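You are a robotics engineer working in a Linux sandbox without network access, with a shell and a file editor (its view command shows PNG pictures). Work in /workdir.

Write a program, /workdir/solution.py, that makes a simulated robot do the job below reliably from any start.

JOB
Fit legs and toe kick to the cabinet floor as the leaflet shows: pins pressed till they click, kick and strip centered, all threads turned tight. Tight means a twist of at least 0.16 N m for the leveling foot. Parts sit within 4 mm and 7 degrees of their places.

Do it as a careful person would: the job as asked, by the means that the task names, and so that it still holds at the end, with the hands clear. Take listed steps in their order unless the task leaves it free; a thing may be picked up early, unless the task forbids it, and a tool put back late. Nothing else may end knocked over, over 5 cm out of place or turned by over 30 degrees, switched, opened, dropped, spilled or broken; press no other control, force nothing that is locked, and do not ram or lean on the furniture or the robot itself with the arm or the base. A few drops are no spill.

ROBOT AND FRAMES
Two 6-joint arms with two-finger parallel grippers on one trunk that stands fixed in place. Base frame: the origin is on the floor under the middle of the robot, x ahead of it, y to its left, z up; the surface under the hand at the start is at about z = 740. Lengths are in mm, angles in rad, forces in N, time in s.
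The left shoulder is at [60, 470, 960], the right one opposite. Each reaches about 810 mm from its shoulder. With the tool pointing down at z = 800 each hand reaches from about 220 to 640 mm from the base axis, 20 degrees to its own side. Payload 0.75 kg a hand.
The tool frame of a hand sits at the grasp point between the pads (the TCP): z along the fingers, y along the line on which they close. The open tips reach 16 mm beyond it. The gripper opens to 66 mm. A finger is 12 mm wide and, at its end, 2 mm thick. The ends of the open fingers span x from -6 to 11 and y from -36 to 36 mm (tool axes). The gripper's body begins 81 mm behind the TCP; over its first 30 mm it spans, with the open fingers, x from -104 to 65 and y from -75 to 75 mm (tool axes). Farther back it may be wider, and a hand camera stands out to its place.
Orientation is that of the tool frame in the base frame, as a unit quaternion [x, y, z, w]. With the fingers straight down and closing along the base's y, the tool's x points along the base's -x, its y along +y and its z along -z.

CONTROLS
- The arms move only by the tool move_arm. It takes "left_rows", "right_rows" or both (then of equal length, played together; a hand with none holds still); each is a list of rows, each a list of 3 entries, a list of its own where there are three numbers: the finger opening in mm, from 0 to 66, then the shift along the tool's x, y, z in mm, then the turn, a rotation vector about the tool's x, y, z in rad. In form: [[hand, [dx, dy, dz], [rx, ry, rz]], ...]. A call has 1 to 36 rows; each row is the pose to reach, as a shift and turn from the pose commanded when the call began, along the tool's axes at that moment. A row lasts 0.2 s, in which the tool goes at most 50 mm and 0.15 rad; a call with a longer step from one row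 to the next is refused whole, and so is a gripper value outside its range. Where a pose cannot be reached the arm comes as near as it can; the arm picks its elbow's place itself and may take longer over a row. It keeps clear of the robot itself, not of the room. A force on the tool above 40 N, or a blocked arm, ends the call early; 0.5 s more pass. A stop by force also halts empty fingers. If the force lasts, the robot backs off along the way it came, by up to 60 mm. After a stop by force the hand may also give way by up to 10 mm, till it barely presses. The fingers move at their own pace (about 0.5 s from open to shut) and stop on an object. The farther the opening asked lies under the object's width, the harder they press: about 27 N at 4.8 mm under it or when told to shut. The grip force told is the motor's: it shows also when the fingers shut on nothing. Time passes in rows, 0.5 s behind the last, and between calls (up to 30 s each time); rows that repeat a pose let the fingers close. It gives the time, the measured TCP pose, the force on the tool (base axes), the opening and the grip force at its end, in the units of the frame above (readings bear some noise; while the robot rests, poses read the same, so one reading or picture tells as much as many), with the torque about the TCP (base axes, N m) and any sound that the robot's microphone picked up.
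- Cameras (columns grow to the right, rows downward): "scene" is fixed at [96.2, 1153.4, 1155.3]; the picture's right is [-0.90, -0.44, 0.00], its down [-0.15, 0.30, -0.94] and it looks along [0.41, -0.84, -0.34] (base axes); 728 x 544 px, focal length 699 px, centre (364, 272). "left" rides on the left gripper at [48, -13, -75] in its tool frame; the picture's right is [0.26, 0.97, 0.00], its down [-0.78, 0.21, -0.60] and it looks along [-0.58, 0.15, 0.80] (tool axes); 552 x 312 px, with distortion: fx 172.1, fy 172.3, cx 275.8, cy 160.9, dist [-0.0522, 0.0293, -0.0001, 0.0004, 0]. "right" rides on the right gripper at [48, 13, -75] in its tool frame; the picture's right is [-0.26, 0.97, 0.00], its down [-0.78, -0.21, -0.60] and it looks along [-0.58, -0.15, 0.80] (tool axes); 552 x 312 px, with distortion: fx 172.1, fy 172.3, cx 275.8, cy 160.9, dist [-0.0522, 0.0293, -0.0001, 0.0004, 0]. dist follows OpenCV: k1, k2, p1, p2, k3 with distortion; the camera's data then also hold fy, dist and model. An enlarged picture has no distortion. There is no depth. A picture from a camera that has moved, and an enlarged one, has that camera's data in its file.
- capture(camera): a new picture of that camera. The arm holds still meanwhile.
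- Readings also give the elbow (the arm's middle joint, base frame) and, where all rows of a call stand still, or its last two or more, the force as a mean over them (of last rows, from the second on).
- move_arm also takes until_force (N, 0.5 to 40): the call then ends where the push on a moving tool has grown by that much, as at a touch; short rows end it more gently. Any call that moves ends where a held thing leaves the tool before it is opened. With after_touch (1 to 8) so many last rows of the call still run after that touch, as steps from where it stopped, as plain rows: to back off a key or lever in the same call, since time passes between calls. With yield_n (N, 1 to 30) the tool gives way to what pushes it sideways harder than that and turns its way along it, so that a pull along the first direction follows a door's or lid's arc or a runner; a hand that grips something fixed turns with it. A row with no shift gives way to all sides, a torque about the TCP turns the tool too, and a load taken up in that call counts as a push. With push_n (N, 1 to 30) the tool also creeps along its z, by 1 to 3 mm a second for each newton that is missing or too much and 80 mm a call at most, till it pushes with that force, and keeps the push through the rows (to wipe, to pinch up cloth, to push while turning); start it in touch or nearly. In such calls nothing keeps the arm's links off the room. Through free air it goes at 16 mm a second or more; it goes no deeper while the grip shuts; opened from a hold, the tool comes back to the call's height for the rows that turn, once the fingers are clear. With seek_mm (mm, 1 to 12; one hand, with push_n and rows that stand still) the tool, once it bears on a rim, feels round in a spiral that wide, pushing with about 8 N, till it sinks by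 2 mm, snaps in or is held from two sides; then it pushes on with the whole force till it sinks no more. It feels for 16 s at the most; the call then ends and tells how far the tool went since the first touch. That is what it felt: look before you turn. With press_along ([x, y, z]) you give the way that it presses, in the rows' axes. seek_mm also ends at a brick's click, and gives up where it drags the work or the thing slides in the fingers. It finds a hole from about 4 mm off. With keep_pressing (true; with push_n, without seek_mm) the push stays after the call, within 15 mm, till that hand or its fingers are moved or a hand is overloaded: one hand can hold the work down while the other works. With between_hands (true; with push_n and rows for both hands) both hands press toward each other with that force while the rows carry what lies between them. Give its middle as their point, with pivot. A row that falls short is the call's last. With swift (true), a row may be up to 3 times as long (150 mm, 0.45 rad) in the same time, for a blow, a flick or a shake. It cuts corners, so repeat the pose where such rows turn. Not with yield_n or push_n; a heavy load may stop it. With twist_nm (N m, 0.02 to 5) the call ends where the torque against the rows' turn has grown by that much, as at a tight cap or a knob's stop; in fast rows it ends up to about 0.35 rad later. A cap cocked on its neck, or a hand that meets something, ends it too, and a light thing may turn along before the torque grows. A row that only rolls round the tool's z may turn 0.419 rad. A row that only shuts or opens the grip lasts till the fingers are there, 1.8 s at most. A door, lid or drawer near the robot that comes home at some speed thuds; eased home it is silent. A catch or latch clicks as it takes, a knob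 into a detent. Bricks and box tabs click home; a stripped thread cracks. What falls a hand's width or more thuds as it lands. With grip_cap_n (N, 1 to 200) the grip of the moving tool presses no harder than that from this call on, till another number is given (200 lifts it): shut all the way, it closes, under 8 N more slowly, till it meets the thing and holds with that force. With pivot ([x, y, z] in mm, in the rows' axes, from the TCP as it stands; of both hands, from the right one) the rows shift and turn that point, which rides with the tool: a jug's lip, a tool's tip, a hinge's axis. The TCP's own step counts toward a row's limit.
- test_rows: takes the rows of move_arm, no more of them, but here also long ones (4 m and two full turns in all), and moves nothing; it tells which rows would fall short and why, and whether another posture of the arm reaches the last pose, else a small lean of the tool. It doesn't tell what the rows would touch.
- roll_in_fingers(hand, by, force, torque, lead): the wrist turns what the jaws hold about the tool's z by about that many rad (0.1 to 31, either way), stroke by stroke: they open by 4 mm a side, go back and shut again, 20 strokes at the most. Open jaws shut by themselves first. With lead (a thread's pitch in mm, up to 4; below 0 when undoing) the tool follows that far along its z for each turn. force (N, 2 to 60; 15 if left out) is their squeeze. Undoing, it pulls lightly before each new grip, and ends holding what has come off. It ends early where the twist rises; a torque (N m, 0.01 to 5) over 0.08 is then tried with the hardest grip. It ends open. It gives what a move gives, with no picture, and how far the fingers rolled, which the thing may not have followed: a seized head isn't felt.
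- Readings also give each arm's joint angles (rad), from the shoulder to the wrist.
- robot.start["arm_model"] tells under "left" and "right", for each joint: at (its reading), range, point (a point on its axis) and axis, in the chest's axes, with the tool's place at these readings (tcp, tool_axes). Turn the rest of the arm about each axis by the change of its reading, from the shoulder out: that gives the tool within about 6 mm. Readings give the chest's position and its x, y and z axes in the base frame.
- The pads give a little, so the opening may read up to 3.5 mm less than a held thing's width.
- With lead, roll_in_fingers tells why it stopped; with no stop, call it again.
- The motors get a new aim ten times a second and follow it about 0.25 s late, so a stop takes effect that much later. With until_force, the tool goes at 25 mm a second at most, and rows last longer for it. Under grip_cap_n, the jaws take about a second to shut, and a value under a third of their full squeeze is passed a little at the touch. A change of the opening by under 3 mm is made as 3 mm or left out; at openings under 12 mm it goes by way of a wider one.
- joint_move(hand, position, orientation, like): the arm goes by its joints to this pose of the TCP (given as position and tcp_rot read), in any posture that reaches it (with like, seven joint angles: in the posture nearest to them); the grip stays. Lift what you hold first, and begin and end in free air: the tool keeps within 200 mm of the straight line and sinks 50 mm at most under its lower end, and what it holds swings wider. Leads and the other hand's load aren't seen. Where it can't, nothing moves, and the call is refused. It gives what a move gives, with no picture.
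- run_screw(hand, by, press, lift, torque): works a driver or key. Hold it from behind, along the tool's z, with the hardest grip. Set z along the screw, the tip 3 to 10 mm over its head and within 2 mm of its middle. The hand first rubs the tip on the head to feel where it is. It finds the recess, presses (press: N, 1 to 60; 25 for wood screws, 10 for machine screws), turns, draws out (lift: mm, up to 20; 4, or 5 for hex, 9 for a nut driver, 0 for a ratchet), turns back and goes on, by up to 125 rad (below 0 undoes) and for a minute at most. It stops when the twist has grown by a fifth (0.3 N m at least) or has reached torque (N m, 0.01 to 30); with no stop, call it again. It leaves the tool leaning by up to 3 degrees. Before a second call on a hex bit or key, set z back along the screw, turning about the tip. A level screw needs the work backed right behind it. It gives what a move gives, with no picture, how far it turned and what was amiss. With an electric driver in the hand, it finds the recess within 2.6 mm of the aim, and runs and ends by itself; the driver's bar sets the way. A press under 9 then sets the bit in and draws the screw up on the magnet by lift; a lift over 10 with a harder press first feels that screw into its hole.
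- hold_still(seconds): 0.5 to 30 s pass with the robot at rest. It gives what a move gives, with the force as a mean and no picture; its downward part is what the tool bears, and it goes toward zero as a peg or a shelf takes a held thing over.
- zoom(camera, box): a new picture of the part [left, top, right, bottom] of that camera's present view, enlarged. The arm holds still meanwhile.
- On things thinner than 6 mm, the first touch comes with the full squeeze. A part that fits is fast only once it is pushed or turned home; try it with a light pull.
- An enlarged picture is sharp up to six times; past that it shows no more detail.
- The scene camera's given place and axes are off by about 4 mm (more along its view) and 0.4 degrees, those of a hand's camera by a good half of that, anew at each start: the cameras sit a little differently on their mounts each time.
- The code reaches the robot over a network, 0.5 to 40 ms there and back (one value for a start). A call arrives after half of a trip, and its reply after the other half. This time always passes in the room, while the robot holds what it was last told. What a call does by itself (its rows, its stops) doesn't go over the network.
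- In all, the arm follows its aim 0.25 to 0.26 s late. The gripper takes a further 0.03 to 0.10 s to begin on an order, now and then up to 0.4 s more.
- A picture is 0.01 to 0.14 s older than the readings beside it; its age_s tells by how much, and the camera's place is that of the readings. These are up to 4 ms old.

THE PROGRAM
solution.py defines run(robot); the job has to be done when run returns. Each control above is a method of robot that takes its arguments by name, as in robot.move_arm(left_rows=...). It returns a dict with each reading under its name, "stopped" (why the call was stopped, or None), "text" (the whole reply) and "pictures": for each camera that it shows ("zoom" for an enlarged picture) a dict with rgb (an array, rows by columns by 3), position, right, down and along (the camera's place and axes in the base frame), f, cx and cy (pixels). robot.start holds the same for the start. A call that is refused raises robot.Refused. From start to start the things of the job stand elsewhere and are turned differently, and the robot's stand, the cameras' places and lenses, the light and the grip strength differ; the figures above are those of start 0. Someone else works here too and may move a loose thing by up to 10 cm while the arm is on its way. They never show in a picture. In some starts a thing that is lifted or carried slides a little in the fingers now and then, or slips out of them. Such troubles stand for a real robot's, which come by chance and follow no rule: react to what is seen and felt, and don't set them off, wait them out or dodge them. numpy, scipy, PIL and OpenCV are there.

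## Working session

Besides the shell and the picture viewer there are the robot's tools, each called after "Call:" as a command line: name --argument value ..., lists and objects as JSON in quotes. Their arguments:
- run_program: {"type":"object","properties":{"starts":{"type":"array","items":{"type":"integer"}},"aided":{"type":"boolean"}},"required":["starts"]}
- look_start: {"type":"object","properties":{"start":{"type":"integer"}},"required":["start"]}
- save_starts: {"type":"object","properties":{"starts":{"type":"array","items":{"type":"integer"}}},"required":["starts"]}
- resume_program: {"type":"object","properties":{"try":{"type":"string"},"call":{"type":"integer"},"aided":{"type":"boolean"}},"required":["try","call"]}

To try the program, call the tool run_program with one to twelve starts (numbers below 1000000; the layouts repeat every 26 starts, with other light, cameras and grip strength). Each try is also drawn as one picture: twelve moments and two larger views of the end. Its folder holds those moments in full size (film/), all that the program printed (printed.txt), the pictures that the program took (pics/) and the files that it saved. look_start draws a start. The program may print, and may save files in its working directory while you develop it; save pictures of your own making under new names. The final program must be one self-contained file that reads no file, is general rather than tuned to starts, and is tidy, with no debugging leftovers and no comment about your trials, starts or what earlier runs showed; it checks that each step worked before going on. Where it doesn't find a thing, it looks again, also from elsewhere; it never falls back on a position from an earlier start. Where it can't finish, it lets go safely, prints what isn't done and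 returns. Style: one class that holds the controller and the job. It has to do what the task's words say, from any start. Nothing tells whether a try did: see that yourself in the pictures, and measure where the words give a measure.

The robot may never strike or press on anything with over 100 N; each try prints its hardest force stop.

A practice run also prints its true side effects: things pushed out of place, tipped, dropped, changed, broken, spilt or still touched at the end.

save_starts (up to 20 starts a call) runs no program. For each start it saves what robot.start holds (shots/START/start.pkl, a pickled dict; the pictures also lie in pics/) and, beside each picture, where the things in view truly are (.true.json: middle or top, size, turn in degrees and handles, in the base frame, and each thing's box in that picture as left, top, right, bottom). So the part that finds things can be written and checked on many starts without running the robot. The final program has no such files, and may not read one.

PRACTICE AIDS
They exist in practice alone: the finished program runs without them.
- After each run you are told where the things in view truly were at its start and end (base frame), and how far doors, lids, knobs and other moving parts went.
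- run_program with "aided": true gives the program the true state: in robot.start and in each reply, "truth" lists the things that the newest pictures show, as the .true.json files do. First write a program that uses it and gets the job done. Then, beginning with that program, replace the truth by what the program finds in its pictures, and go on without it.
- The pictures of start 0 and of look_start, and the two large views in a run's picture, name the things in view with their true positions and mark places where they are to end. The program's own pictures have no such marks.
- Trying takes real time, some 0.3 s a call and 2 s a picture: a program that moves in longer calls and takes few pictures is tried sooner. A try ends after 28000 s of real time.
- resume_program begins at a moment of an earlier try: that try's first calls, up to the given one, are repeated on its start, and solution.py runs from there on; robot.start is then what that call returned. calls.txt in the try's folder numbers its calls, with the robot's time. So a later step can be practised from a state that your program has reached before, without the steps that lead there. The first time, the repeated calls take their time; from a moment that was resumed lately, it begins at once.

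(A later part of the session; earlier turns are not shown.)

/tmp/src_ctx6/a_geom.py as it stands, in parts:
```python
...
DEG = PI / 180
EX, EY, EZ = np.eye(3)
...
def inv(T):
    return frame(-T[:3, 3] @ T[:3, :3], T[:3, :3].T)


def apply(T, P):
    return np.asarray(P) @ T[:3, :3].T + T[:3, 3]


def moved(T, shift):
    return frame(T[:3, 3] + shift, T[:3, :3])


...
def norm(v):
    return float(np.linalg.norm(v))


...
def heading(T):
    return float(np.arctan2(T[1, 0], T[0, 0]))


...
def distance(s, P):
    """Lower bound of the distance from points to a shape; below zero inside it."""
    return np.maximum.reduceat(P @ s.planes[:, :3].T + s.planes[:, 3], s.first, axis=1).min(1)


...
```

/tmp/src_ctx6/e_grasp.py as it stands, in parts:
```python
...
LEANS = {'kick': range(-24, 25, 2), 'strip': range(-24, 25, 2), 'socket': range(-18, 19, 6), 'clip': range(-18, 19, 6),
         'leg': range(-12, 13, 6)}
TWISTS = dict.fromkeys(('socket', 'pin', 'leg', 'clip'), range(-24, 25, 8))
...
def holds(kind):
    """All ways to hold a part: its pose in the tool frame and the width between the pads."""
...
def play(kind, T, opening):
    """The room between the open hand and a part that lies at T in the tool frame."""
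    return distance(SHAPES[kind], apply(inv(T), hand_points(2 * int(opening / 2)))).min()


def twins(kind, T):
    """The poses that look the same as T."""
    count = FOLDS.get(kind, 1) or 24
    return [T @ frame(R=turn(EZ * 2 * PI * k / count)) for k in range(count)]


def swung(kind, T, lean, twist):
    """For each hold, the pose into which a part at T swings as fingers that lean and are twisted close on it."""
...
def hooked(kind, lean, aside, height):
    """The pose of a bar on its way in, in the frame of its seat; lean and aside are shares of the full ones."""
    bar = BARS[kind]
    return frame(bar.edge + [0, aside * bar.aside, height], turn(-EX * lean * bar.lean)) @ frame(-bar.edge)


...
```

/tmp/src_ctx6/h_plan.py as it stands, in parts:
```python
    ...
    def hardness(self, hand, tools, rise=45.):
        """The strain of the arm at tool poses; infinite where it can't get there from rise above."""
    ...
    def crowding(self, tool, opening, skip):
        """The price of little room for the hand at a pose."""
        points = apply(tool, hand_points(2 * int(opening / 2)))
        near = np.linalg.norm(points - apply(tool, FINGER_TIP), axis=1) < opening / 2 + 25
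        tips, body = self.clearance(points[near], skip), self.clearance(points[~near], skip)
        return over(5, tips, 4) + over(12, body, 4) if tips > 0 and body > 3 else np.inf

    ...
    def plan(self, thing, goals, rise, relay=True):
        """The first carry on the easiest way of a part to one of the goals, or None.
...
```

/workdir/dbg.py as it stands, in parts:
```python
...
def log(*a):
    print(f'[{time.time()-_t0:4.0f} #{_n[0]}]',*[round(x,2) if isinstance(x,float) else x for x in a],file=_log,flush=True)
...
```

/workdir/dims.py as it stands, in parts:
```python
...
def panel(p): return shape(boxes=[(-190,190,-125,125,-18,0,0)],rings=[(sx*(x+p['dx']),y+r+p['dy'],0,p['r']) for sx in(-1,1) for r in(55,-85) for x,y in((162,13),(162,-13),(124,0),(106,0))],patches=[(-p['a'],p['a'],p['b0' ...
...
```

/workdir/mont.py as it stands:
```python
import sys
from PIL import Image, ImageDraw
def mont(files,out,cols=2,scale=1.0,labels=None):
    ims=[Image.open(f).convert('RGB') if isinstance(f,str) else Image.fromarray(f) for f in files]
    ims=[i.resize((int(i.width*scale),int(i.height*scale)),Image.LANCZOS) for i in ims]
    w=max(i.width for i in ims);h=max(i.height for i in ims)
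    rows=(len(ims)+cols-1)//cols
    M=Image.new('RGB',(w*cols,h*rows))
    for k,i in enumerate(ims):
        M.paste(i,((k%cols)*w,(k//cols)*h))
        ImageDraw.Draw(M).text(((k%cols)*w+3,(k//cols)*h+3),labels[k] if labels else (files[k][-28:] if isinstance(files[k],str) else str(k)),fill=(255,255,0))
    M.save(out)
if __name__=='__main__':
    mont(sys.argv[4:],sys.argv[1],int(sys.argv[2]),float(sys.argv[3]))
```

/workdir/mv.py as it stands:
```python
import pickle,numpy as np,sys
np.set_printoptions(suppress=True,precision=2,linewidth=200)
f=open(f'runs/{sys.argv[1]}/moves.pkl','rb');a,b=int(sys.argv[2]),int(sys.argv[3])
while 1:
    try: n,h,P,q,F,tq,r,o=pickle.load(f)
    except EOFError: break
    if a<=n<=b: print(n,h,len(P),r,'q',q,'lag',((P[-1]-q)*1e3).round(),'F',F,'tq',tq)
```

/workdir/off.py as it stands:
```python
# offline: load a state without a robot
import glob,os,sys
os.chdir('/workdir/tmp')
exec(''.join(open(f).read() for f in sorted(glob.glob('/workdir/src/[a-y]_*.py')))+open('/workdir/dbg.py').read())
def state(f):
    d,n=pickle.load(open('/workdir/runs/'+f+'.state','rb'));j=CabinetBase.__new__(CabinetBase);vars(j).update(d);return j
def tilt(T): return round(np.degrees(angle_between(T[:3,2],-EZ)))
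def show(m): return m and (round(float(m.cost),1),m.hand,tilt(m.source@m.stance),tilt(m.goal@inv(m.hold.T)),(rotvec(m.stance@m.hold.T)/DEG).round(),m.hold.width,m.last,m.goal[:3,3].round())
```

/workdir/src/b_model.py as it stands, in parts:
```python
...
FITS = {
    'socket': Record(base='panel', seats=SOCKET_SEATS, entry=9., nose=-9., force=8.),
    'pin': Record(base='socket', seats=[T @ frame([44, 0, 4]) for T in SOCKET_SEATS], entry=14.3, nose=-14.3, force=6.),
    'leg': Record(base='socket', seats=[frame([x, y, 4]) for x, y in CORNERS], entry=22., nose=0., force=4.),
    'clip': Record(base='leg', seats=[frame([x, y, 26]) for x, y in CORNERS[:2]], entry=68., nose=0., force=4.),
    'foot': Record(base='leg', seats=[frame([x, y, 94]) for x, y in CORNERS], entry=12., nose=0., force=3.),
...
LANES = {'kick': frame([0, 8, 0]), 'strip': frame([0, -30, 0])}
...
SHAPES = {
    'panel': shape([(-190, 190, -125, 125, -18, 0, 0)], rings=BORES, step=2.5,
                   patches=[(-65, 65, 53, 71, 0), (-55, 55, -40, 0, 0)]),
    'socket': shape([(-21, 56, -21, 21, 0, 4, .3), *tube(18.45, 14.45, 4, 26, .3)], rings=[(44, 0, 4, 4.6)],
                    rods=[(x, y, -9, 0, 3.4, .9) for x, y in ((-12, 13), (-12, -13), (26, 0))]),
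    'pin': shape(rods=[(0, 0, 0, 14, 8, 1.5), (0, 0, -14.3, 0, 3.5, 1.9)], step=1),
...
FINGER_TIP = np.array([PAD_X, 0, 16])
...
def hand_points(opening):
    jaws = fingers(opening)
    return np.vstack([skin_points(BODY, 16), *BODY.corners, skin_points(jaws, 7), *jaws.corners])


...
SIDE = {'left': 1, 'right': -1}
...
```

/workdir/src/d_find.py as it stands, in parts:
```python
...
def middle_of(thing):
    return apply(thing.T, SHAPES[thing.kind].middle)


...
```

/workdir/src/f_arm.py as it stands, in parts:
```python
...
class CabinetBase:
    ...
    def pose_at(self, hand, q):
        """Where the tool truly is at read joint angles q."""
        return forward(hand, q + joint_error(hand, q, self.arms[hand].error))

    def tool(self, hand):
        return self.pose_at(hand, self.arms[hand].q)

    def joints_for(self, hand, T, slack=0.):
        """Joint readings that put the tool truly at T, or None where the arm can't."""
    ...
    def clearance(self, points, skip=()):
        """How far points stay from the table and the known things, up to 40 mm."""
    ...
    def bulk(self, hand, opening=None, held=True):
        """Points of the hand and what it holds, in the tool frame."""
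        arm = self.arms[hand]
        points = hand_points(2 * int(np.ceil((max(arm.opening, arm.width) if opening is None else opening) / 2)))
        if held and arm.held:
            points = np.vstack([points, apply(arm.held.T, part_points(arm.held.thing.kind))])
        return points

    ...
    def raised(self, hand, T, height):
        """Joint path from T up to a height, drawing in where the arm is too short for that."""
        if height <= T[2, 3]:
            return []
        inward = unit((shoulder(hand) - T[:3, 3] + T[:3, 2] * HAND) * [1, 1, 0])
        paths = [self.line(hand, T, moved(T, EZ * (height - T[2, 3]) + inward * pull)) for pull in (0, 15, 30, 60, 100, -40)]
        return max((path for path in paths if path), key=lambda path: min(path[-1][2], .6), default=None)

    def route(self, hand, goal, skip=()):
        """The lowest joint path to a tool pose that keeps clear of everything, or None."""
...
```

```bash
cd /workdir; awk '/#24[0-9]\]/{p=1} /#36[0-9]\]/{p=0} p' runs/035_start17/log.txt | cut -c1-150 | sed 's/ sd .*//' | grep -v settle | head -70; python3 mv.py 035_start17 262 280 | cut -c1-200
```

```text
[1550 #240]   fit pin 0.8 39 [-0.4 -0.1  0.6 -0.1 -0.4 -0. ]
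[1566 #243]   fit socket 0.62 165 [-0.6  0.7 -0.1  0.  -0.1 -0.1]
[1566 #243]   fit pin 0.79 39 [-1.1 -0.5  1.5  0.1 -0.1  0. ]
[1626 #246]   peck False [0. 0.] [-0.5 -2.7  8. ]
[1660 #248]   peck True [-0.3  0.5] [ 1.6  1.5 -3.4]
[1674 #249]   sink 0.0 4.84 [-1.3  1.6  4.8  0.6 -0.4 -0.8] [ -7.6 -13.   16.9]
[1861 #253] TEXT move_arm stopped in row 20 (right hand): the force on the tool passed its limit at 47 N (the readings are from after the stop); the c
[1861 #253]   push 1 [ 0.4 -0.3  3.1] [1.3 3.7 0.8]
[1909 #261]   fit pin 0.31 50 [ 3.5  2.4  0.6 -0.   0.  -0. ]
[1909 #261] RECOVER [('left', 30.4, False), ('right', 0.0, False)]
[1909 #261] PICK pin [462. -35. 762.] right cost 1.57 last True tilt 5 5 swing [ 0. -0.  0.] w 16.0 to [462. -35. 762.]
[1923 #264]   fit pin 0.84 74 [-0.2  0.5  2.3  0.3  0.5 -0. ]
[1957 #268]   fit pin 0.61 47 [-1.1 -0.3 -0.8  0.3 -1.3 -0. ]
[1973 #269] TEXT move_arm stopped in row 3 (right hand): the force on the tool passed its limit at 40 N (the readings are from after the stop); the co
[2004 #271] TEXT move_arm stopped in row 5 (right hand): the force on the tool passed its limit at 40 N (the readings are from after the stop); the co
[2004 #271] TROUBLE RuntimeError('the right hand was stopped on its way') travel:1074 < hover:1487 < aim:1616 < enter:1661 < insert:1996
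[2004 #271] RECOVER [('left', 30.4, False), ('right', 14.3, True)]
[2070 #274] ASIDE pin
[2087 #275] TEXT move_arm stopped in row 1 (right hand): the force on the tool changed by as much as was asked; the commanded pose now lies on the row
[2108 #278] PICK pin [414. -51. 803.] right cost 1.05 last True tilt 6 5 swing [-0.  0.  0.] w 16.0 to [462. -35. 762.]
[2119 #282]   fit pin 0.13 86 [ 1.9  3.4 -0.3  0.1 -0.1 -0.2]
[2131 #286] rediscover pin [413.2 -57.  772.1]
[2134 #286] PICK pin [413. -57. 772.] left cost 18.16 last False tilt 50 40 swing [-0. -0. -0.] w 16.0 to [350.  75. 766.]
[2162 #290]   fit pin 0.58 108 [-1.3  0.2  4.9  0.1  0.5  0. ]
[2182 #294]   fit pin 0.57 41 [ 0.2  1.   0.4  0.5  3.5 -0.6]
[2240 #300] PICK pin [349.  76. 766.] right cost 8.02 last True tilt 50 40 swing [-0. -0. -0.] w 16.0 to [462. -35. 762.]
[2258 #304]   fit pin 0.64 79 [ 2.9 -2.2 -1.4  0.  -0.1 -2.4]
[2269 #308]   fit pin 0.76 47 [-0.1 -0.2 -0.9 -0.5  1.6 -0.4]
[2294 #312]   fit pin 0.8 42 [ 0.  -0.   0.1 -0.   0.9 -0. ]
[2294 #312] follow_panel [414.3  75.  758. ]
[2319 #314]   fit panel 0.12 479 [ 8.6 -1.9  1.5  0.8 -1.   1.7]
[2319 #314]   fit panel 0.93 449 [-1.5 -5.7  0.  -0.1  0.1 -0.5]
[2320 #314]   fit panel 0.93 448 [-1.5 -0.8  0.  -0.1  0.1  2.5]
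[2320 #314]   fit panel 0.88 463 [-1.5 -0.7  0.  -0.1  0.1 -6.5]
[2320 #314]   -> [357.8  79.2 758. ] -109.61
[2349 #317]   fit pin 0.78 36 [ 0.1  0.1 -0.1  0.   0.3  0. ]
[2368 #321]   fit socket 0.7 121 [-0.9  0.1 -0.6  0.  -0.1 -0.1]
[2368 #321]   fit pin 0.36 44 [-0.9 -0.4  0.9  0.  -0.1 -0. ]
[2377 #323]   peck True [0. 0.] [-1.2 -0.  -6.1]
[2385 #324]   sink 0.0 0.53 [ 0.  -0.8  0.5 -0.2  0.3 -0. ] [-1.2 -4.8 12.4]
[2491 #328] TEXT move_arm stopped in row 17 (right hand): the force on the tool passed its limit at 42 N (the readings are from after the stop); the c
[2491 #328]   push 1 [0.1 0.5 0.7] [-2.2 -6.4  1.9]
[2546 #335]   fit pin 0.77 53 [ 4.8 -0.5 -0.9  0.3  0.  -0.1]
[2622 #341]   push 1 [ -4.3  -4.4 -12.9] [ 5.1  8.  15.2]
[2632 #342] TROUBLE RuntimeError('a pin did not click') press:1786
[2632 #342] RECOVER [('left', 30.4, False), ('right', 0.0, False)]
[2638 #345]   fit pin 0.16 52 [ 3.7  2.3 -0.7  0.  -0.1  0. ]
[2638 #345] RECOVER [('left', 30.4, False), ('right', 0.0, False)]
[2639 #345] PICK pin [374. -39. 762.] right cost 0.5 last True tilt 0 0 swing [0. 0. 0.] w 16.0 to [374. -39. 762.]
[2651 #348]   fit pin 0.09 72 [3.8 1.3 0.6 0.  0.1 0. ]
[2664 #352] rediscover pin [ 410.6 -164.5  748. ]
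[2667 #352] PICK pin [ 411. -164.  748.] right cost 11.54 last False tilt 5 5 swing [-0.  0.  0.] w 16.0 to [275.  75. 766.]
[2685 #355]   fit pin 0.85 105 [ 0.6 -0.8 -0.4 -0.8 -0.5 -0.1]
262 right 14 True q [ 0.84  1.    0.7   0.    1.37 -0.69] lag [  1. -10. -12.  -0.  -1.  -2.] F [-11.5 -13.2  -0.2] tq [ 0.18 -0.06 -0.01]
263 right 3 True q [ 0.84  1.03  0.72  0.    1.33 -0.7 ] lag [ 3. -8.  1.  2. -7.  3.] F [2.4 0.8 3.4] tq [-0.21  0.07  0.02]
265 right 4 True q [ 0.84  1.07  0.75  0.01  1.25 -0.71] lag [ -4.  -1. -12.   6.   5.   0.] F [2.3 1.2 3. ] tq [-0.22  0.05  0.02]
266 right 1 True q [ 0.84  1.07  0.75  0.01  1.25 -0.71] lag [ -2.  -2. -11.   1.   5.   1.] F [1.91 2.16 4.2 ] tq [-0.19  0.07  0.  ]
267 right 5 True q [ 0.84  1.07  0.73  0.01  1.32 -0.7 ] lag [ -5. -73. -19.  -1.   1.   2.] F [  5.2   6.8 -15.9] tq [ 0.18 -0.16 -0.03]
269 right 3 False q [ 0.85  1.05  0.78  0.01  1.32 -0.69] lag [  25. -144.   57.  -20.    1.   30.] F [-9.  -9.7  1. ] tq [-0.11  0.01  0.02]
271 right 5 False q [ 0.86  1.03  0.83 -0.01  1.31 -0.67] lag [  15. -123.   13.   -8.    6.   10.] F [-2.7 -3.2 -1.8] tq [-0.09 -0.08  0.02]
272 right 5 True q [ 0.87  1.03  0.79 -0.    1.4  -0.67] lag [ -6. -84.  -3.  -1.  -3.   4.] F [  2.6   6.2 -14.7] tq [ 0.22 -0.24 -0.01]
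273 right 6 True q [ 0.88  1.03  0.74 -0.    1.48 -0.66] lag [ -9. -77. -15.  -0.   5.  -0.] F [  4.1   6.6 -16. ] tq [ 0.19 -0.29  0.  ]
274 right 6 True q [ 0.88  1.02  0.7  -0.    1.56 -0.65] lag [ -8. -70. -21.   1.  10.  -1.] F [  1.6   4.4 -13.4] tq [ 0.22 -0.33  0.02]
275 right 29 False q [ 0.88  1.03  0.71 -0.    1.55 -0.65] lag [  -7.  657. -510.    1. -228.    3.] F [ 3.3  4.  -5.2] tq [ 0.   -0.1   0.01]
276 right 1 True q [ 0.88  1.03  0.71 -0.    1.55 -0.65] lag [ -1. -19. -15.   2.   7.   1.] F [ 2.27  3.1  -5.52] tq [-0.04 -0.08 -0.01]
277 right 1 True q [ 0.88  1.03  0.7  -0.    1.55 -0.65] lag [ -0. -21. -10.   2.  -0.   2.] F [-3.56 -4.52 -2.34] tq [ 0.03 -0.08 -0.01]
278 right 3 True q [ 0.88  1.    0.66 -0.    1.63 -0.64] lag [ -1. -36. -23.   2.   4.  -1.] F [ 0.7  0.5 -4.8] tq [ 0.19 -0.05 -0.03]
280 right 6 True q [ 0.89  0.97  0.68 -0.03  1.62 -0.12] lag [  2. -40.  -3.   1.  -1.   4.] F [12.5 15.2 -1.4] tq [-0.06  0.18 -0.02]
```

```bash
cd /workdir; python3 - <<'EOF'
import re,glob
for d in sorted(glob.glob('runs/035_start*')):
    out=[];n0=None;c=0
    for l in open(d+'/log.txt'):
        m=re.search(r'#(\d+)\]\s+(\w+) (.*)',l)
        if not m: continue
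        n,k,r=int(m[1]),m[2],m[3]
        if k=='STEP' and r.startswith('pin'): out.append('|')
        if k=='sink': n0=n;rest=r.split()[1];mode='g'
        if k=='settle': n0=n;mode='p';rest=''
        if k=='push':
            cc=int(r.split()[0]);z=re.findall(r'-?[\d.]+',r)[3]
            out.append('%s%s:%d%s(%s)'%(mode,rest,n-n0,'*' if cc>c else '-',z));c=cc
    print(d[-2:],' '.join(out))
EOF
```

```text
13 | g4.01:1*(0.5) | g4.54:4*(0.6) | g3.37:4-(3.6) p:1*(0.9) | g5.45:1*(1.6)
14 | | g3.77:4*(-0.2) p:1*(-2.) | g3.75:2*(-0.7) | g4.72:2*(1.)
15 | g2.99:1*(-0.4) | g2.87:1*(-0.7) | g2.96:4-(1.3) p:1*(0.5) | g3.31:4-(1.4) p:1*(1.3)
16 | g-0.09:3*(-1.6) | g3.53:1*(-0.4) | g2.37:4-(-1.1) p:1*(-0.3) | g1.03:4-(1.) p:1*(-0.3)
17 | g4.42:2*(0.3) | g4.84:4-(3.1) g0.53:4-(0.7) p:4-(-12.9) g4.97:2*(2.4) | g2.46:4-(1.9) p:1*(-0.3) | g0.98:1*(-0.2)
18 | g4.14:2*(0.2) | g4.43:2*(0.3) | g1.57:1*(-0.7) | g4.75:2*(1.5)
19 | g3.53:4-(1.6) p:1*(-0.6) | g4.29:1*(0.9) | g3.0:2*(0.9) | g4.96:1*(1.5)
20 | g3.81:4-(1.4) p:1*(-1.2) | g3.98:2*(0.8) | g1.44:4-(1.1) p:1*(-0.6) | g4.5:2*(0.3)
21 | g1.39:4-(1.3) g0.94:1*(-0.3) | g4.11:4-(2.2) p:1*(0.5) | g3.11:1*(-0.2) | g3.36:4-(2.)
22 | g4.58:2*(0.5) | g4.89:2*(1.3) | g3.64:2*(-0.9) | g4.79:4-(1.9) p:1*(-0.8)
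```

```bash
cd /workdir; grep -A14 "STEP foot 2" runs/035_start14/log.txt | cut -c1-150 | sed 's/ sd .*//'; grep -E "PICK foot" runs/035_start14/log.txt | cut -c1-130; grep -E "peck" runs/035_start14/log.txt | awk '{print $2,$3,$4,$5}' | tr '\n' ' ' | cut -c1-900; echo; tail -8 runs/035_start20/log.txt | cut -c1-200; python3 mont.py /tmp/m.png 2 1.1 $(ls runs/035_start14/film/* | tail -1) $(ls runs/035_start20/film/* | tail -1) $(ls runs/035_start13/film/* | tail -1) $(ls runs/035_start22/film/* | tail -1)
```

```text
[5430 #790] STEP foot 2
[5431 #790] PICK foot [ 657. -337.  752.] right cost 3.27 last False tilt 10 10 swing [0. 0. 0.] w 46.0 to [350.  50. 758.]
[5443 #793]   fit foot 0.91 63 [ 0.9 -1.5 -3.   0.   0.5 -2.2]
[5455 #796] settle [-0.5  0.1  0.3] trim [  1.   7. -24.   1.  17.  -2.]
[5463 #799]   fit foot 0.68 64 [-1.9  0.  -2.3 -0.1 -0.8  0. ]
[5509 #805] PICK foot [351.  48. 770.] left cost 0.0 last True tilt 0 0 swing [0. 0. 0.] w 46.0 to [325. 223. 852.]
[5530 #809]   fit foot 0.85 56 [ 0.2  2.3 -1.6 -0.  -0.  -0. ]
[5533 #810] settle [ 0.8 -0.1  1. ] trim [-3. -0.  6. -0. -2. -0.]
[5556 #813]   fit foot 0.76 52 [-0.2  0.1 -0.5 -0.  -0.1 -0. ]
[5580 #816]   fit foot 0.83 52 [-0.1  0.   0.1  0.1 -0.2 -0. ]
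[5591 #819] settle [ 0.9  0.9 -0.3] trim [ 1. -6.  7. -1. -2.  0.]
[5593 #820]   fit leg 0.7 145 [ 2.3 -4.1  2.9  0.2 -0.4  0.1]
[5593 #820]   fit foot 0.66 76 [ 1.  -0.6 -4.4  0.4  0.2 -0. ]
[5603 #822]   peck True [0. 0.] [-1.3  0.3 -5.2]
[5614 #823]   sink 5.0 1.55 [ 1.2  0.9  6.5 -0.1 -0.3 -0. ] [ 3.6 -3.4 12.6]
[4148 #625] PICK foot [ 559. -207.  752.] right cost 3.14 last False tilt 5 5 swing [-0.  0.  0.] w 46.0 to [350.  50. 758.]
[4216 #640] PICK foot [350.  51. 770.] left cost 0.0 last True tilt 0 0 swing [0. 0. 0.] w 46.0 to [465. 228. 852.]
[4779 #714] PICK foot [ 473. -366.  752.] right cost 0.08 last True tilt 5 5 swing [-0. -0.  0.] w 46.0 to [476. -71. 852.]
[5431 #790] PICK foot [ 657. -337.  752.] right cost 3.27 last False tilt 10 10 swing [0. 0. 0.] w 46.0 to [350.  50. 758.]
[5509 #805] PICK foot [351.  48. 770.] left cost 0.0 last True tilt 0 0 swing [0. 0. 0.] w 46.0 to [325. 223. 852.]
[5638 #829] PICK foot [325. 223. 869.] left cost 0.0 last True tilt 0 0 swing [0. 0. 0.] w 46.0 to [325. 223. 852.]
630 #97] peck False 639 #99] peck True 817 #135] peck True 917 #156] peck True #182] peck False [0. #185] peck False [-0.3 #187] peck True [-0.3 #209] peck True [0. #245] peck False [0. #248] peck False [-0.3 #251] peck False [-0.3 #254] peck False [ #262] peck False [0. #265] peck False [-1.2 #268] peck False [ #271] peck False [0.6 #281] peck False [-0. #284] peck False [-1. #287] peck False [ #290] peck False [-0.7 #298] peck True [-0. #302] peck True [ #306] peck True [1.5 #311] peck False [-2.4 #337] peck True [0. #386] peck True [0. #424] peck False [0. #426] peck True [-0.3 #466] peck True [0. #490] peck True [0. #527] peck True [0. #551] peck False [0. #553] peck True [-0.3 #578] peck True [0. #616] peck True [0. #659] peck False [0. #661] peck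 True [-0.3 #733] peck True [0. #822] peck True [0. 

[3058 #491] PICK foot [355. -58. 752.] left cost 1.25 last True tilt 10 10 swing [-0.  0. -0.] w 46.0 to [468. 340. 852.]
[3058 #491] TROUBLE RuntimeError('no free way for the left hand') travel:1068 < hover:1487 < pick:1548
[3058 #491] RECOVER [('left', 46.8, False), ('right', 38.2, False)]
[3058 #491] PICK foot [355. -58. 752.] left cost 1.25 last True tilt 10 10 swing [-0.  0. -0.] w 46.0 to [468. 340. 852.]
[3058 #491] TROUBLE RuntimeError('no free way for the left hand') travel:1068 < hover:1487 < pick:1548
[3058 #491] RECOVER [('left', 46.8, False), ('right', 38.2, False)]
[3058 #491] TROUBLE RuntimeError('no free way for the left hand') travel:1068 < park:1089
[3058 #491] RECOVER [('left', 46.8, False), ('right', 38.2, False)]
```

View /tmp/m.png

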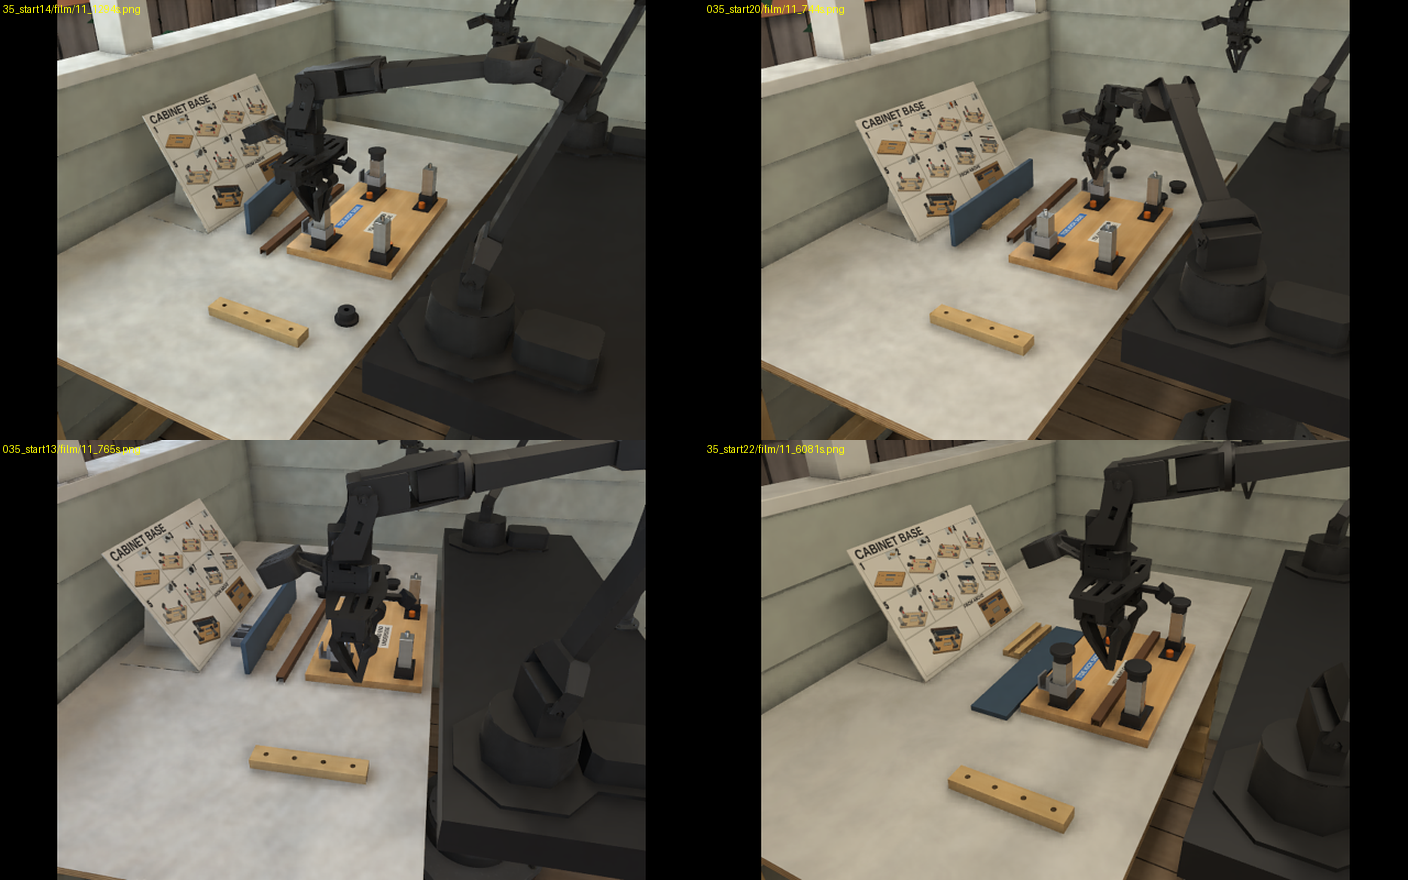

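```bash
cd /workdir; cat > t13.py <<'EOF'
exec(open('/workdir/off.py').read())
j=state('035_start20/clip1');h='left';a=j.arms[h]
T=j.tool(h);print(T[:3,3],a.q.round(2),tilt(T),j.clearance(apply(T,j.bulk(h))))
for hh in (10,30,60,100):
    p=j.raised(h,T,T[2,3]+hh);print(hh,p and [(j.pose_at(h,q)[:3,3].round(),round(j.clearance(apply(j.pose_at(h,q),j.bulk(h))),1),q[2].round(2)) for q in p][:3])
j=state('035_start13/clip0')
for t in j.things: print(t.kind,middle_of(t).round(),round(heading(t.T)/DEG),end='; ')
t=[t for t in j.things if t.kind=='clip' and not t.fitted][0]
print()
rows=[]
for hand in SIDE:
  for lean in LEANS['clip']:
    for tw in TWISTS['clip']:
      tools=swung('clip',t.T,lean*DEG,tw*DEG)@np.array([inv(h.T) for h in holds('clip')])
      c=j.hardness(hand,tools,40)
      for k in np.nonzero(c<np.inf)[0]:
        h=holds('clip')[k];op=min(66,h.width+14+28*(abs(lean)+abs(tw))*DEG)
        pts=apply(tools[k],hand_points(2*int(op/2)));near=np.linalg.norm(pts-apply(tools[k],FINGER_TIP),axis=1)<op/2+25
        per={o.kind:round(float(distance(SHAPES[o.kind],apply(inv(o.T),pts)).min()),1) for o in j.things if o.kind in('kick','leaflet','stand')}
        rows.append((min(per.values()),hand,lean,tw,h.width,tilt(tools[k]),round(float(c[k]),1),per,round(play('clip',inv(tools[k])@t.T,op),1)))
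rows.sort(key=lambda r:-r[0]);print(len(rows))
for r in rows[:8]: print(r)
EOF
python3 t13.py; awk '/#24[0-9]\]/{p=1} /#34[0-9]\]/{p=0} p' runs/035_start14/log.txt | cut -c1-110 | sed 's/ sd .*//' | grep -v settle | head -60
```

```text
[484.2  41.9 842.7] [ 0.8  1.   0.7 -0.1  1.4  0.9] 10 8.099244211861333
10 [(array([484.,  42., 853.]), np.float64(8.2), np.float64(0.7))]
30 [(array([484.,  42., 858.]), np.float64(8.3), np.float64(0.69)), (array([484.,  42., 873.]), np.float64(8.5), np.float64(0.66))]
60 [(array([481.,  46., 863.]), np.float64(4.6), np.float64(0.75)), (array([477.,  49., 883.]), np.float64(10.4), np.float64(0.76)), (array([474.,  53., 903.]), np.float64(21.8), np.float64(0.76))]
100 [(array([482.,  44., 863.]), np.float64(6.1), np.float64(0.72)), (array([480.,  46., 883.]), np.float64(13.8), np.float64(0.71)), (array([478.,  49., 903.]), np.float64(21.8), np.float64(0.69))]
platform [-64.   0. 495.] 0; panel [338.  33. 749.] -90; kick [592.  38. 786.] 90; stand [592.  38. 749.] 90; leaflet [779.  23. 867.] 0; strip [504.  45. 748.] 87; block [394. 461. 750.] 180; pin [254. 139. 762.] -90; pin [394. 138. 762.] -90; pin [392. -74. 762.] 90; pin [252. -73. 762.] 90; socket [394. 165. 766.] -90; socket [254. 166. 766.] -90; socket [ 392. -100.  766.] 90; socket [252. -99. 766.] 90; foot [ 522. -279.  752.] -9; foot [ 516. -195.  752.] -2; foot [ 358. -391.  752.] -12; foot [ 320. -287.  752.] -3; clip [408. 182. 798.] -90; clip [656.  84. 754.] 179; leg [ 252. -117.  813.] -90; leg [394. 182. 813.] -90; leg [ 392. -118.  813.] -90; leg [254. 183. 813.] -90; 
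42
(-5.7, 'left', -18, 16, 37.0, 57, 4.3, {'kick': -5.7, 'stand': -4.6, 'leaflet': 21.2}, np.float64(7.1))
(-5.7, 'left', -18, 16, 37.0, 39, 2.3, {'kick': -5.7, 'stand': -1.6, 'leaflet': 21.2}, np.float64(7.8))
(-5.7, 'left', 18, 24, 37.0, 39, 2.2, {'kick': -5.7, 'stand': -1.8, 'leaflet': 22.5}, np.float64(5.1))
(-5.7, 'left', 18, 24, 37.0, 43, 2.7, {'kick': -5.7, 'stand': -3.7, 'leaflet': 22.3}, np.float64(5.2))
(-5.8, 'left', -18, -8, 31.4, 39, 4.2, {'kick': -5.8, 'stand': 18.9, 'leaflet': 35.9}, np.float64(-0.5))
(-5.8, 'left', -18, 24, 37.0, 57, 4.8, {'kick': -5.8, 'stand': -4.6, 'leaflet': 22.0}, np.float64(5.7))
(-5.8, 'left', -12, 24, 37.0, 41, 2.3, {'kick': -5.8, 'stand': -0.9, 'leaflet': 19.3}, np.float64(6.2))
(-5.8, 'left', 18, 16, 37.0, 39, 2.2, {'kick': -5.8, 'stand': -1.8, 'leaflet': 21.2}, np.float64(7.8))
[1500 #242]   fit socket 0.76 190 [ 1.8 -2.2  1.2  0.   0.   0.1]
[1500 #242]   fit pin 0.77 37 [ 1.9  0.7 -0.3  0.   0.  -0. ]
[1554 #245]   peck False [0. 0.] [ 0.9 -1.2  6. ]
[1593 #248]   peck False [-0.3  0.5] [ 1.9 -2.7  5.1]
[1633 #251]   peck False [-0.3 -0.5] [ 0.3 -0.1  5.6]
[1672 #254]   peck False [ 0.6 -0. ] [ 0.6 -1.7  5. ]
[1690 #257]   fit pin 0.78 35 [-1.6  0.8 -0.3 -0.  -1.3  0. ]
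[1746 #262]   peck False [0. 0.] [ 1.7 -1.7  2.7]
[1790 #265]   peck False [-1.2  0.1] [-0.3  1.   2.6]
[1824 #268]   peck False [ 0.6 -1.1] [ 2.2 -3.7  4.5]
[1851 #271]   peck False [0.6 1. ] [ 2.  -2.   3.5]
[1864 #274]   fit pin 0.77 37 [ 0.1  0.1 -0.2 -0.1 -0.2 -0.1]
[1883 #278]   fit socket 0.78 173 [ 1.9 -1.9  1.6  0.   0.1  0. ]
[1883 #278]   fit pin 0.7 43 [ 1.6  0.6 -0.6  0.   0.  -0. ]
[1912 #281]   peck False [-0.  0.] [ 1.1 -1.2  7.3]
[1937 #284]   peck False [-1.  -1.5] [-1.3 -1.4  7.5]
[1959 #287]   peck False [ 1.8 -0.2] [ 0.8 -2.6  8.9]
[1980 #290]   peck False [-0.7  1.6] [ 3.4 -0.8  7.7]
[1991 #293]   fit pin 0.81 35 [-1.5  0.8 -0.2 -0.1 -0.6 -0. ]
[2036 #298]   peck True [-0.  0.] [ 3.3 -1.5 -3.1]
[2052 #299]   sink 0.0 10.89 [ 4.   5.3 10.9  0.6 -0.8  0.3] [-10.3 -12.5  20.9]
[2085 #302]   peck True [ 0.9 -2.2] [-1.4 -1.7 -3.7]
[2097 #303]   sink 0.0 10.02 [ 4.2  1.  10.   0.1 -0.2 -0.3] [-10.4 -13.   22. ]
[2125 #306]   peck True [1.5 1.9] [ 5.2 -3.6 -3. ]
[2134 #307]   sink 0.0 10.74 [ 6.   8.6 10.7  0.8 -0.9  0.2] [-7.5 -8.6 19.9]
[2162 #311]   peck False [-2.4  0.3] [ 0.6  3.6 -1.1]
[2162 #311] TROUBLE RuntimeError('the pin did not go in') enter:1673 < insert:1996
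[2162 #311] RECOVER [('left', 30.4, False), ('right', 14.3, True)]
[2166 #312] ASIDE pin
[2206 #319] PICK pin [475.  50. 766.] right cost 7.93 last True tilt 50 40 swing [ 0. -0. -0.] w 16.0 to [475.
[2214 #322]   fit pin 0.73 86 [-2.2  0.1 -0.3 -0.1  0.2 -0.1]
[2231 #327]   fit pin 0.66 49 [ 2.4  0.1 -0.7 -0.5 -1.5 -0.4]
[2257 #331]   fit pin 0.7 43 [-0.1 -0.1  0.4 -0.1  0.5 -0.1]
[2273 #335]   fit socket 0.75 179 [ 1.7 -2.1  1.1  0.   0.1  0. ]
[2273 #335]   fit pin 0.85 28 [ 1.9  0.7 -0.8  0.  -0.  -0. ]
[2295 #337]   peck True [0. 0.] [-2.7 -1.9 -3.6]
[2310 #338]   sink 0.0 3.77 [ 2.6 -2.5  3.8  0.5 -0.1 -0.4] [-5.8 -8.9 13.6]
```

```bash
cd /workdir; grep -n "^def \|^    \"\"\"" src/c_vis.py | cut -c1-170; sed -n '/^def fit(/,/^def vote/p' src/c_vis.py; cat > t14.py <<'EOF'
exec(open('/workdir/off.py').read())
j=state('035_start22/foot3')
strip=[t for t in j.things if t.kind=='strip'][0];strip.T=j.panel.T@LANES['strip']
kick=[t for t in j.things if t.kind=='kick'][0]
place=FITS['kick'].seats[0]@hooked('kick',1,1,24.8)
m=j.plan(kick,twins('kick',j.panel.T@place),35,False);print(show(m),m.hold.point)
a=j.arms[m.hand];a.held=Record(thing=kick,hold=m.hold,T=m.hold.T);a.width=11.5;a.opening=0
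a.q=j.joints_for(m.hand,moved(m.goal,EZ*30)@inv(m.hold.T))
for T in twins('kick',j.panel.T@LANES['kick']):
    tool=T@inv(m.hold.T);print(j.hardness(m.hand,tool[None]),j.crowding(tool,25.5,[kick]),bool(j.route(m.hand,moved(tool,EZ*29))),j.clearance(apply(moved(tool,EZ*29),j.bulk(m.hand))))
EOF
python3 t14.py
```

```text
4:def lens_of(picture):
5:    """The camera's data as the robot gives them."""
12:def box_around(lens, T, points, margin):
13:    """The part of the picture of a camera at T that shows world points with a margin in mm."""
22:def make_view(picture):
23:    """A picture to work with. Its pose T and its screens, (shape, pose) pairs in the way, are set by the caller."""
29:def recent(count):
30:    """Keep what a function gave for the views that it was last asked about."""
44:def smoothed(view):
49:def gradients(view):
50:    """The picture's slopes along its columns and rows, and their size in its grain."""
56:def project(view, P):
62:def on_plane(view, uv, z):
63:    """Where the rays through pixels meet a level plane."""
69:def in_picture(view, uv, margin=3):
73:def sample(image, uv):
78:def unscreened(view, P, screens=()):
86:def visible_edges(view, s, T, screens=()):
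87:    """Edge points of a posed shape in view: world points, pixel normals and weights."""
99:def edge_peaks(view, uv, normal, reach):
100:    """Along each normal: the offsets and strengths (0 to 1) of the edges that cross it."""
116:def fit(s, T0, prior, views, screens=(), blur=4., start=None):
117:    """The pose near T0 (covariance prior) that lays the shape's edges on those of the pictures.
121:    """
155:def ridges(view):
156:    """For each pixel, how clear an edge runs through it and in which direction, both from 0 to 255."""
168:def soft_ridges(view, radius):
169:    """Eight maps, one for each edge direction, of how near a clear edge lies, from 0 to 255."""
176:def vote(view, s, T, shifts, grid, screens=(), most=90):
177:    """For each shift of the posed shape, the share of its edges near edges of the picture; and their weight."""
def fit(s, T0, prior, views, screens=(), blur=4., start=None):
    """The pose near T0 (covariance prior) that lays the shape's edges on those of the pictures.

    blur is how many pixels the start may be off. The result also tells the share of the edges
    that were found (score), how much of them was in view (seen) and the covariance (cov).
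    """
    T, stiff = T0 if start is None else start, np.linalg.inv(prior)
    result = Record(T=T, score=0., seen=0., cov=prior, info=0 * stiff)
    for sigma in [*np.geomspace(max(blur, .8), .8, 2 + int(2 * np.log2(max(blur, 1)))), .7]:
        found = []
        for view in views:
            P, normal, weight = visible_edges(view, s, T, screens)
            if len(P):
                uv = project(view, P)[0]
                found.append((view, apply(inv(T), P), normal, weight, uv,
                              *edge_peaks(view, uv, normal, int(2.5 * sigma + 1))))
        if not found:
            return result
        for _ in range(3):
            H, g, hit, total = np.zeros((6, 6)), np.zeros(6), 0, 0
            for view, local, normal, weight, uv0, offset, strength in found:
                P = apply(T, local)
                uv, depth = project(view, P)
                miss = offset - ((uv - uv0) * normal).sum(1)[:, None]
                like = strength * np.exp(-.5 * (miss / sigma) ** 2)
                mass = like.sum(1)
                pull = np.c_[normal * view.f, -((uv - view.centre) * normal).sum(1)] / depth[:, None] @ view.T[:3, :3].T
                J = np.c_[pull, np.cross(P - T[:3, 3], pull)]
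                w = weight ** 2 * mass / (mass + .15) / (2 * sigma ** 2 + 1)
                H += J.T @ (J * w[:, None])
                g += J.T @ (w * (like * miss).sum(1) / (mass + 1e-9))
                hit += weight @ (strength * np.exp(-.5 * (miss / 1.2) ** 2)).max(1)
                total += weight.sum()
            T = nudged(T, np.linalg.solve(H + stiff, g - stiff @ gap(T, T0)))
        result = Record(T=T, score=hit / max(total, 1e-6), seen=total, cov=np.linalg.inv(H + stiff), info=H)
    return result


@recent(60)
def ridges(view):
    """For each pixel, how clear an edge runs through it and in which direction, both from 0 to 255."""
    gx, gy, grain = gradients(view)
    xx, xy, yy = ((a * b).mean(2) for a, b in ((gx, gx), (gx, gy), (gy, gy)))
    size, angle = np.sqrt(xx + yy), .5 * np.arctan2(2 * xy, xx - yy)
    normal = np.stack([np.cos(angle), np.sin(angle)], -1)
    grid = np.stack(np.meshgrid(*map(np.arange, view.size)), -1)
    near = [sample(size, grid + k * normal) for k in (-1, 1, -3, 3)]
    sharp = np.maximum(size - .8 * np.minimum(*near[2:]), 0) * (size >= np.maximum(*near[:2]))
    return np.uint8(255 * sharp ** 2 / (sharp ** 2 + (3 * grain) ** 2)), np.uint8(angle % PI / PI * 255)


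@recent(16)
def soft_ridges(view, radius):
    """Eight maps, one for each edge direction, of how near a clear edge lies, from 0 to 255."""
    strength, angle = ridges(view)
    shares = np.float32(np.maximum(np.cos(2 * PI * (np.arange(256) / 255 - np.arange(8)[:, None] / 8)), 0) ** 3)
    return np.uint8([np.minimum(cv2.GaussianBlur(strength * share[angle], (0, 0), radius) * 2.5 * radius, 255)
                     for share in shares])


def vote(view, s, T, shifts, grid, screens=(), most=90):
(11.1, 'left', 33, 33, array([-14.,   0.,  -0.]), 12.0, True, array([505., 167., 814.])) (40, 0, 63)
[1.4] inf False 7.897413359521693
[1.1] inf True 7.897413359521693
```

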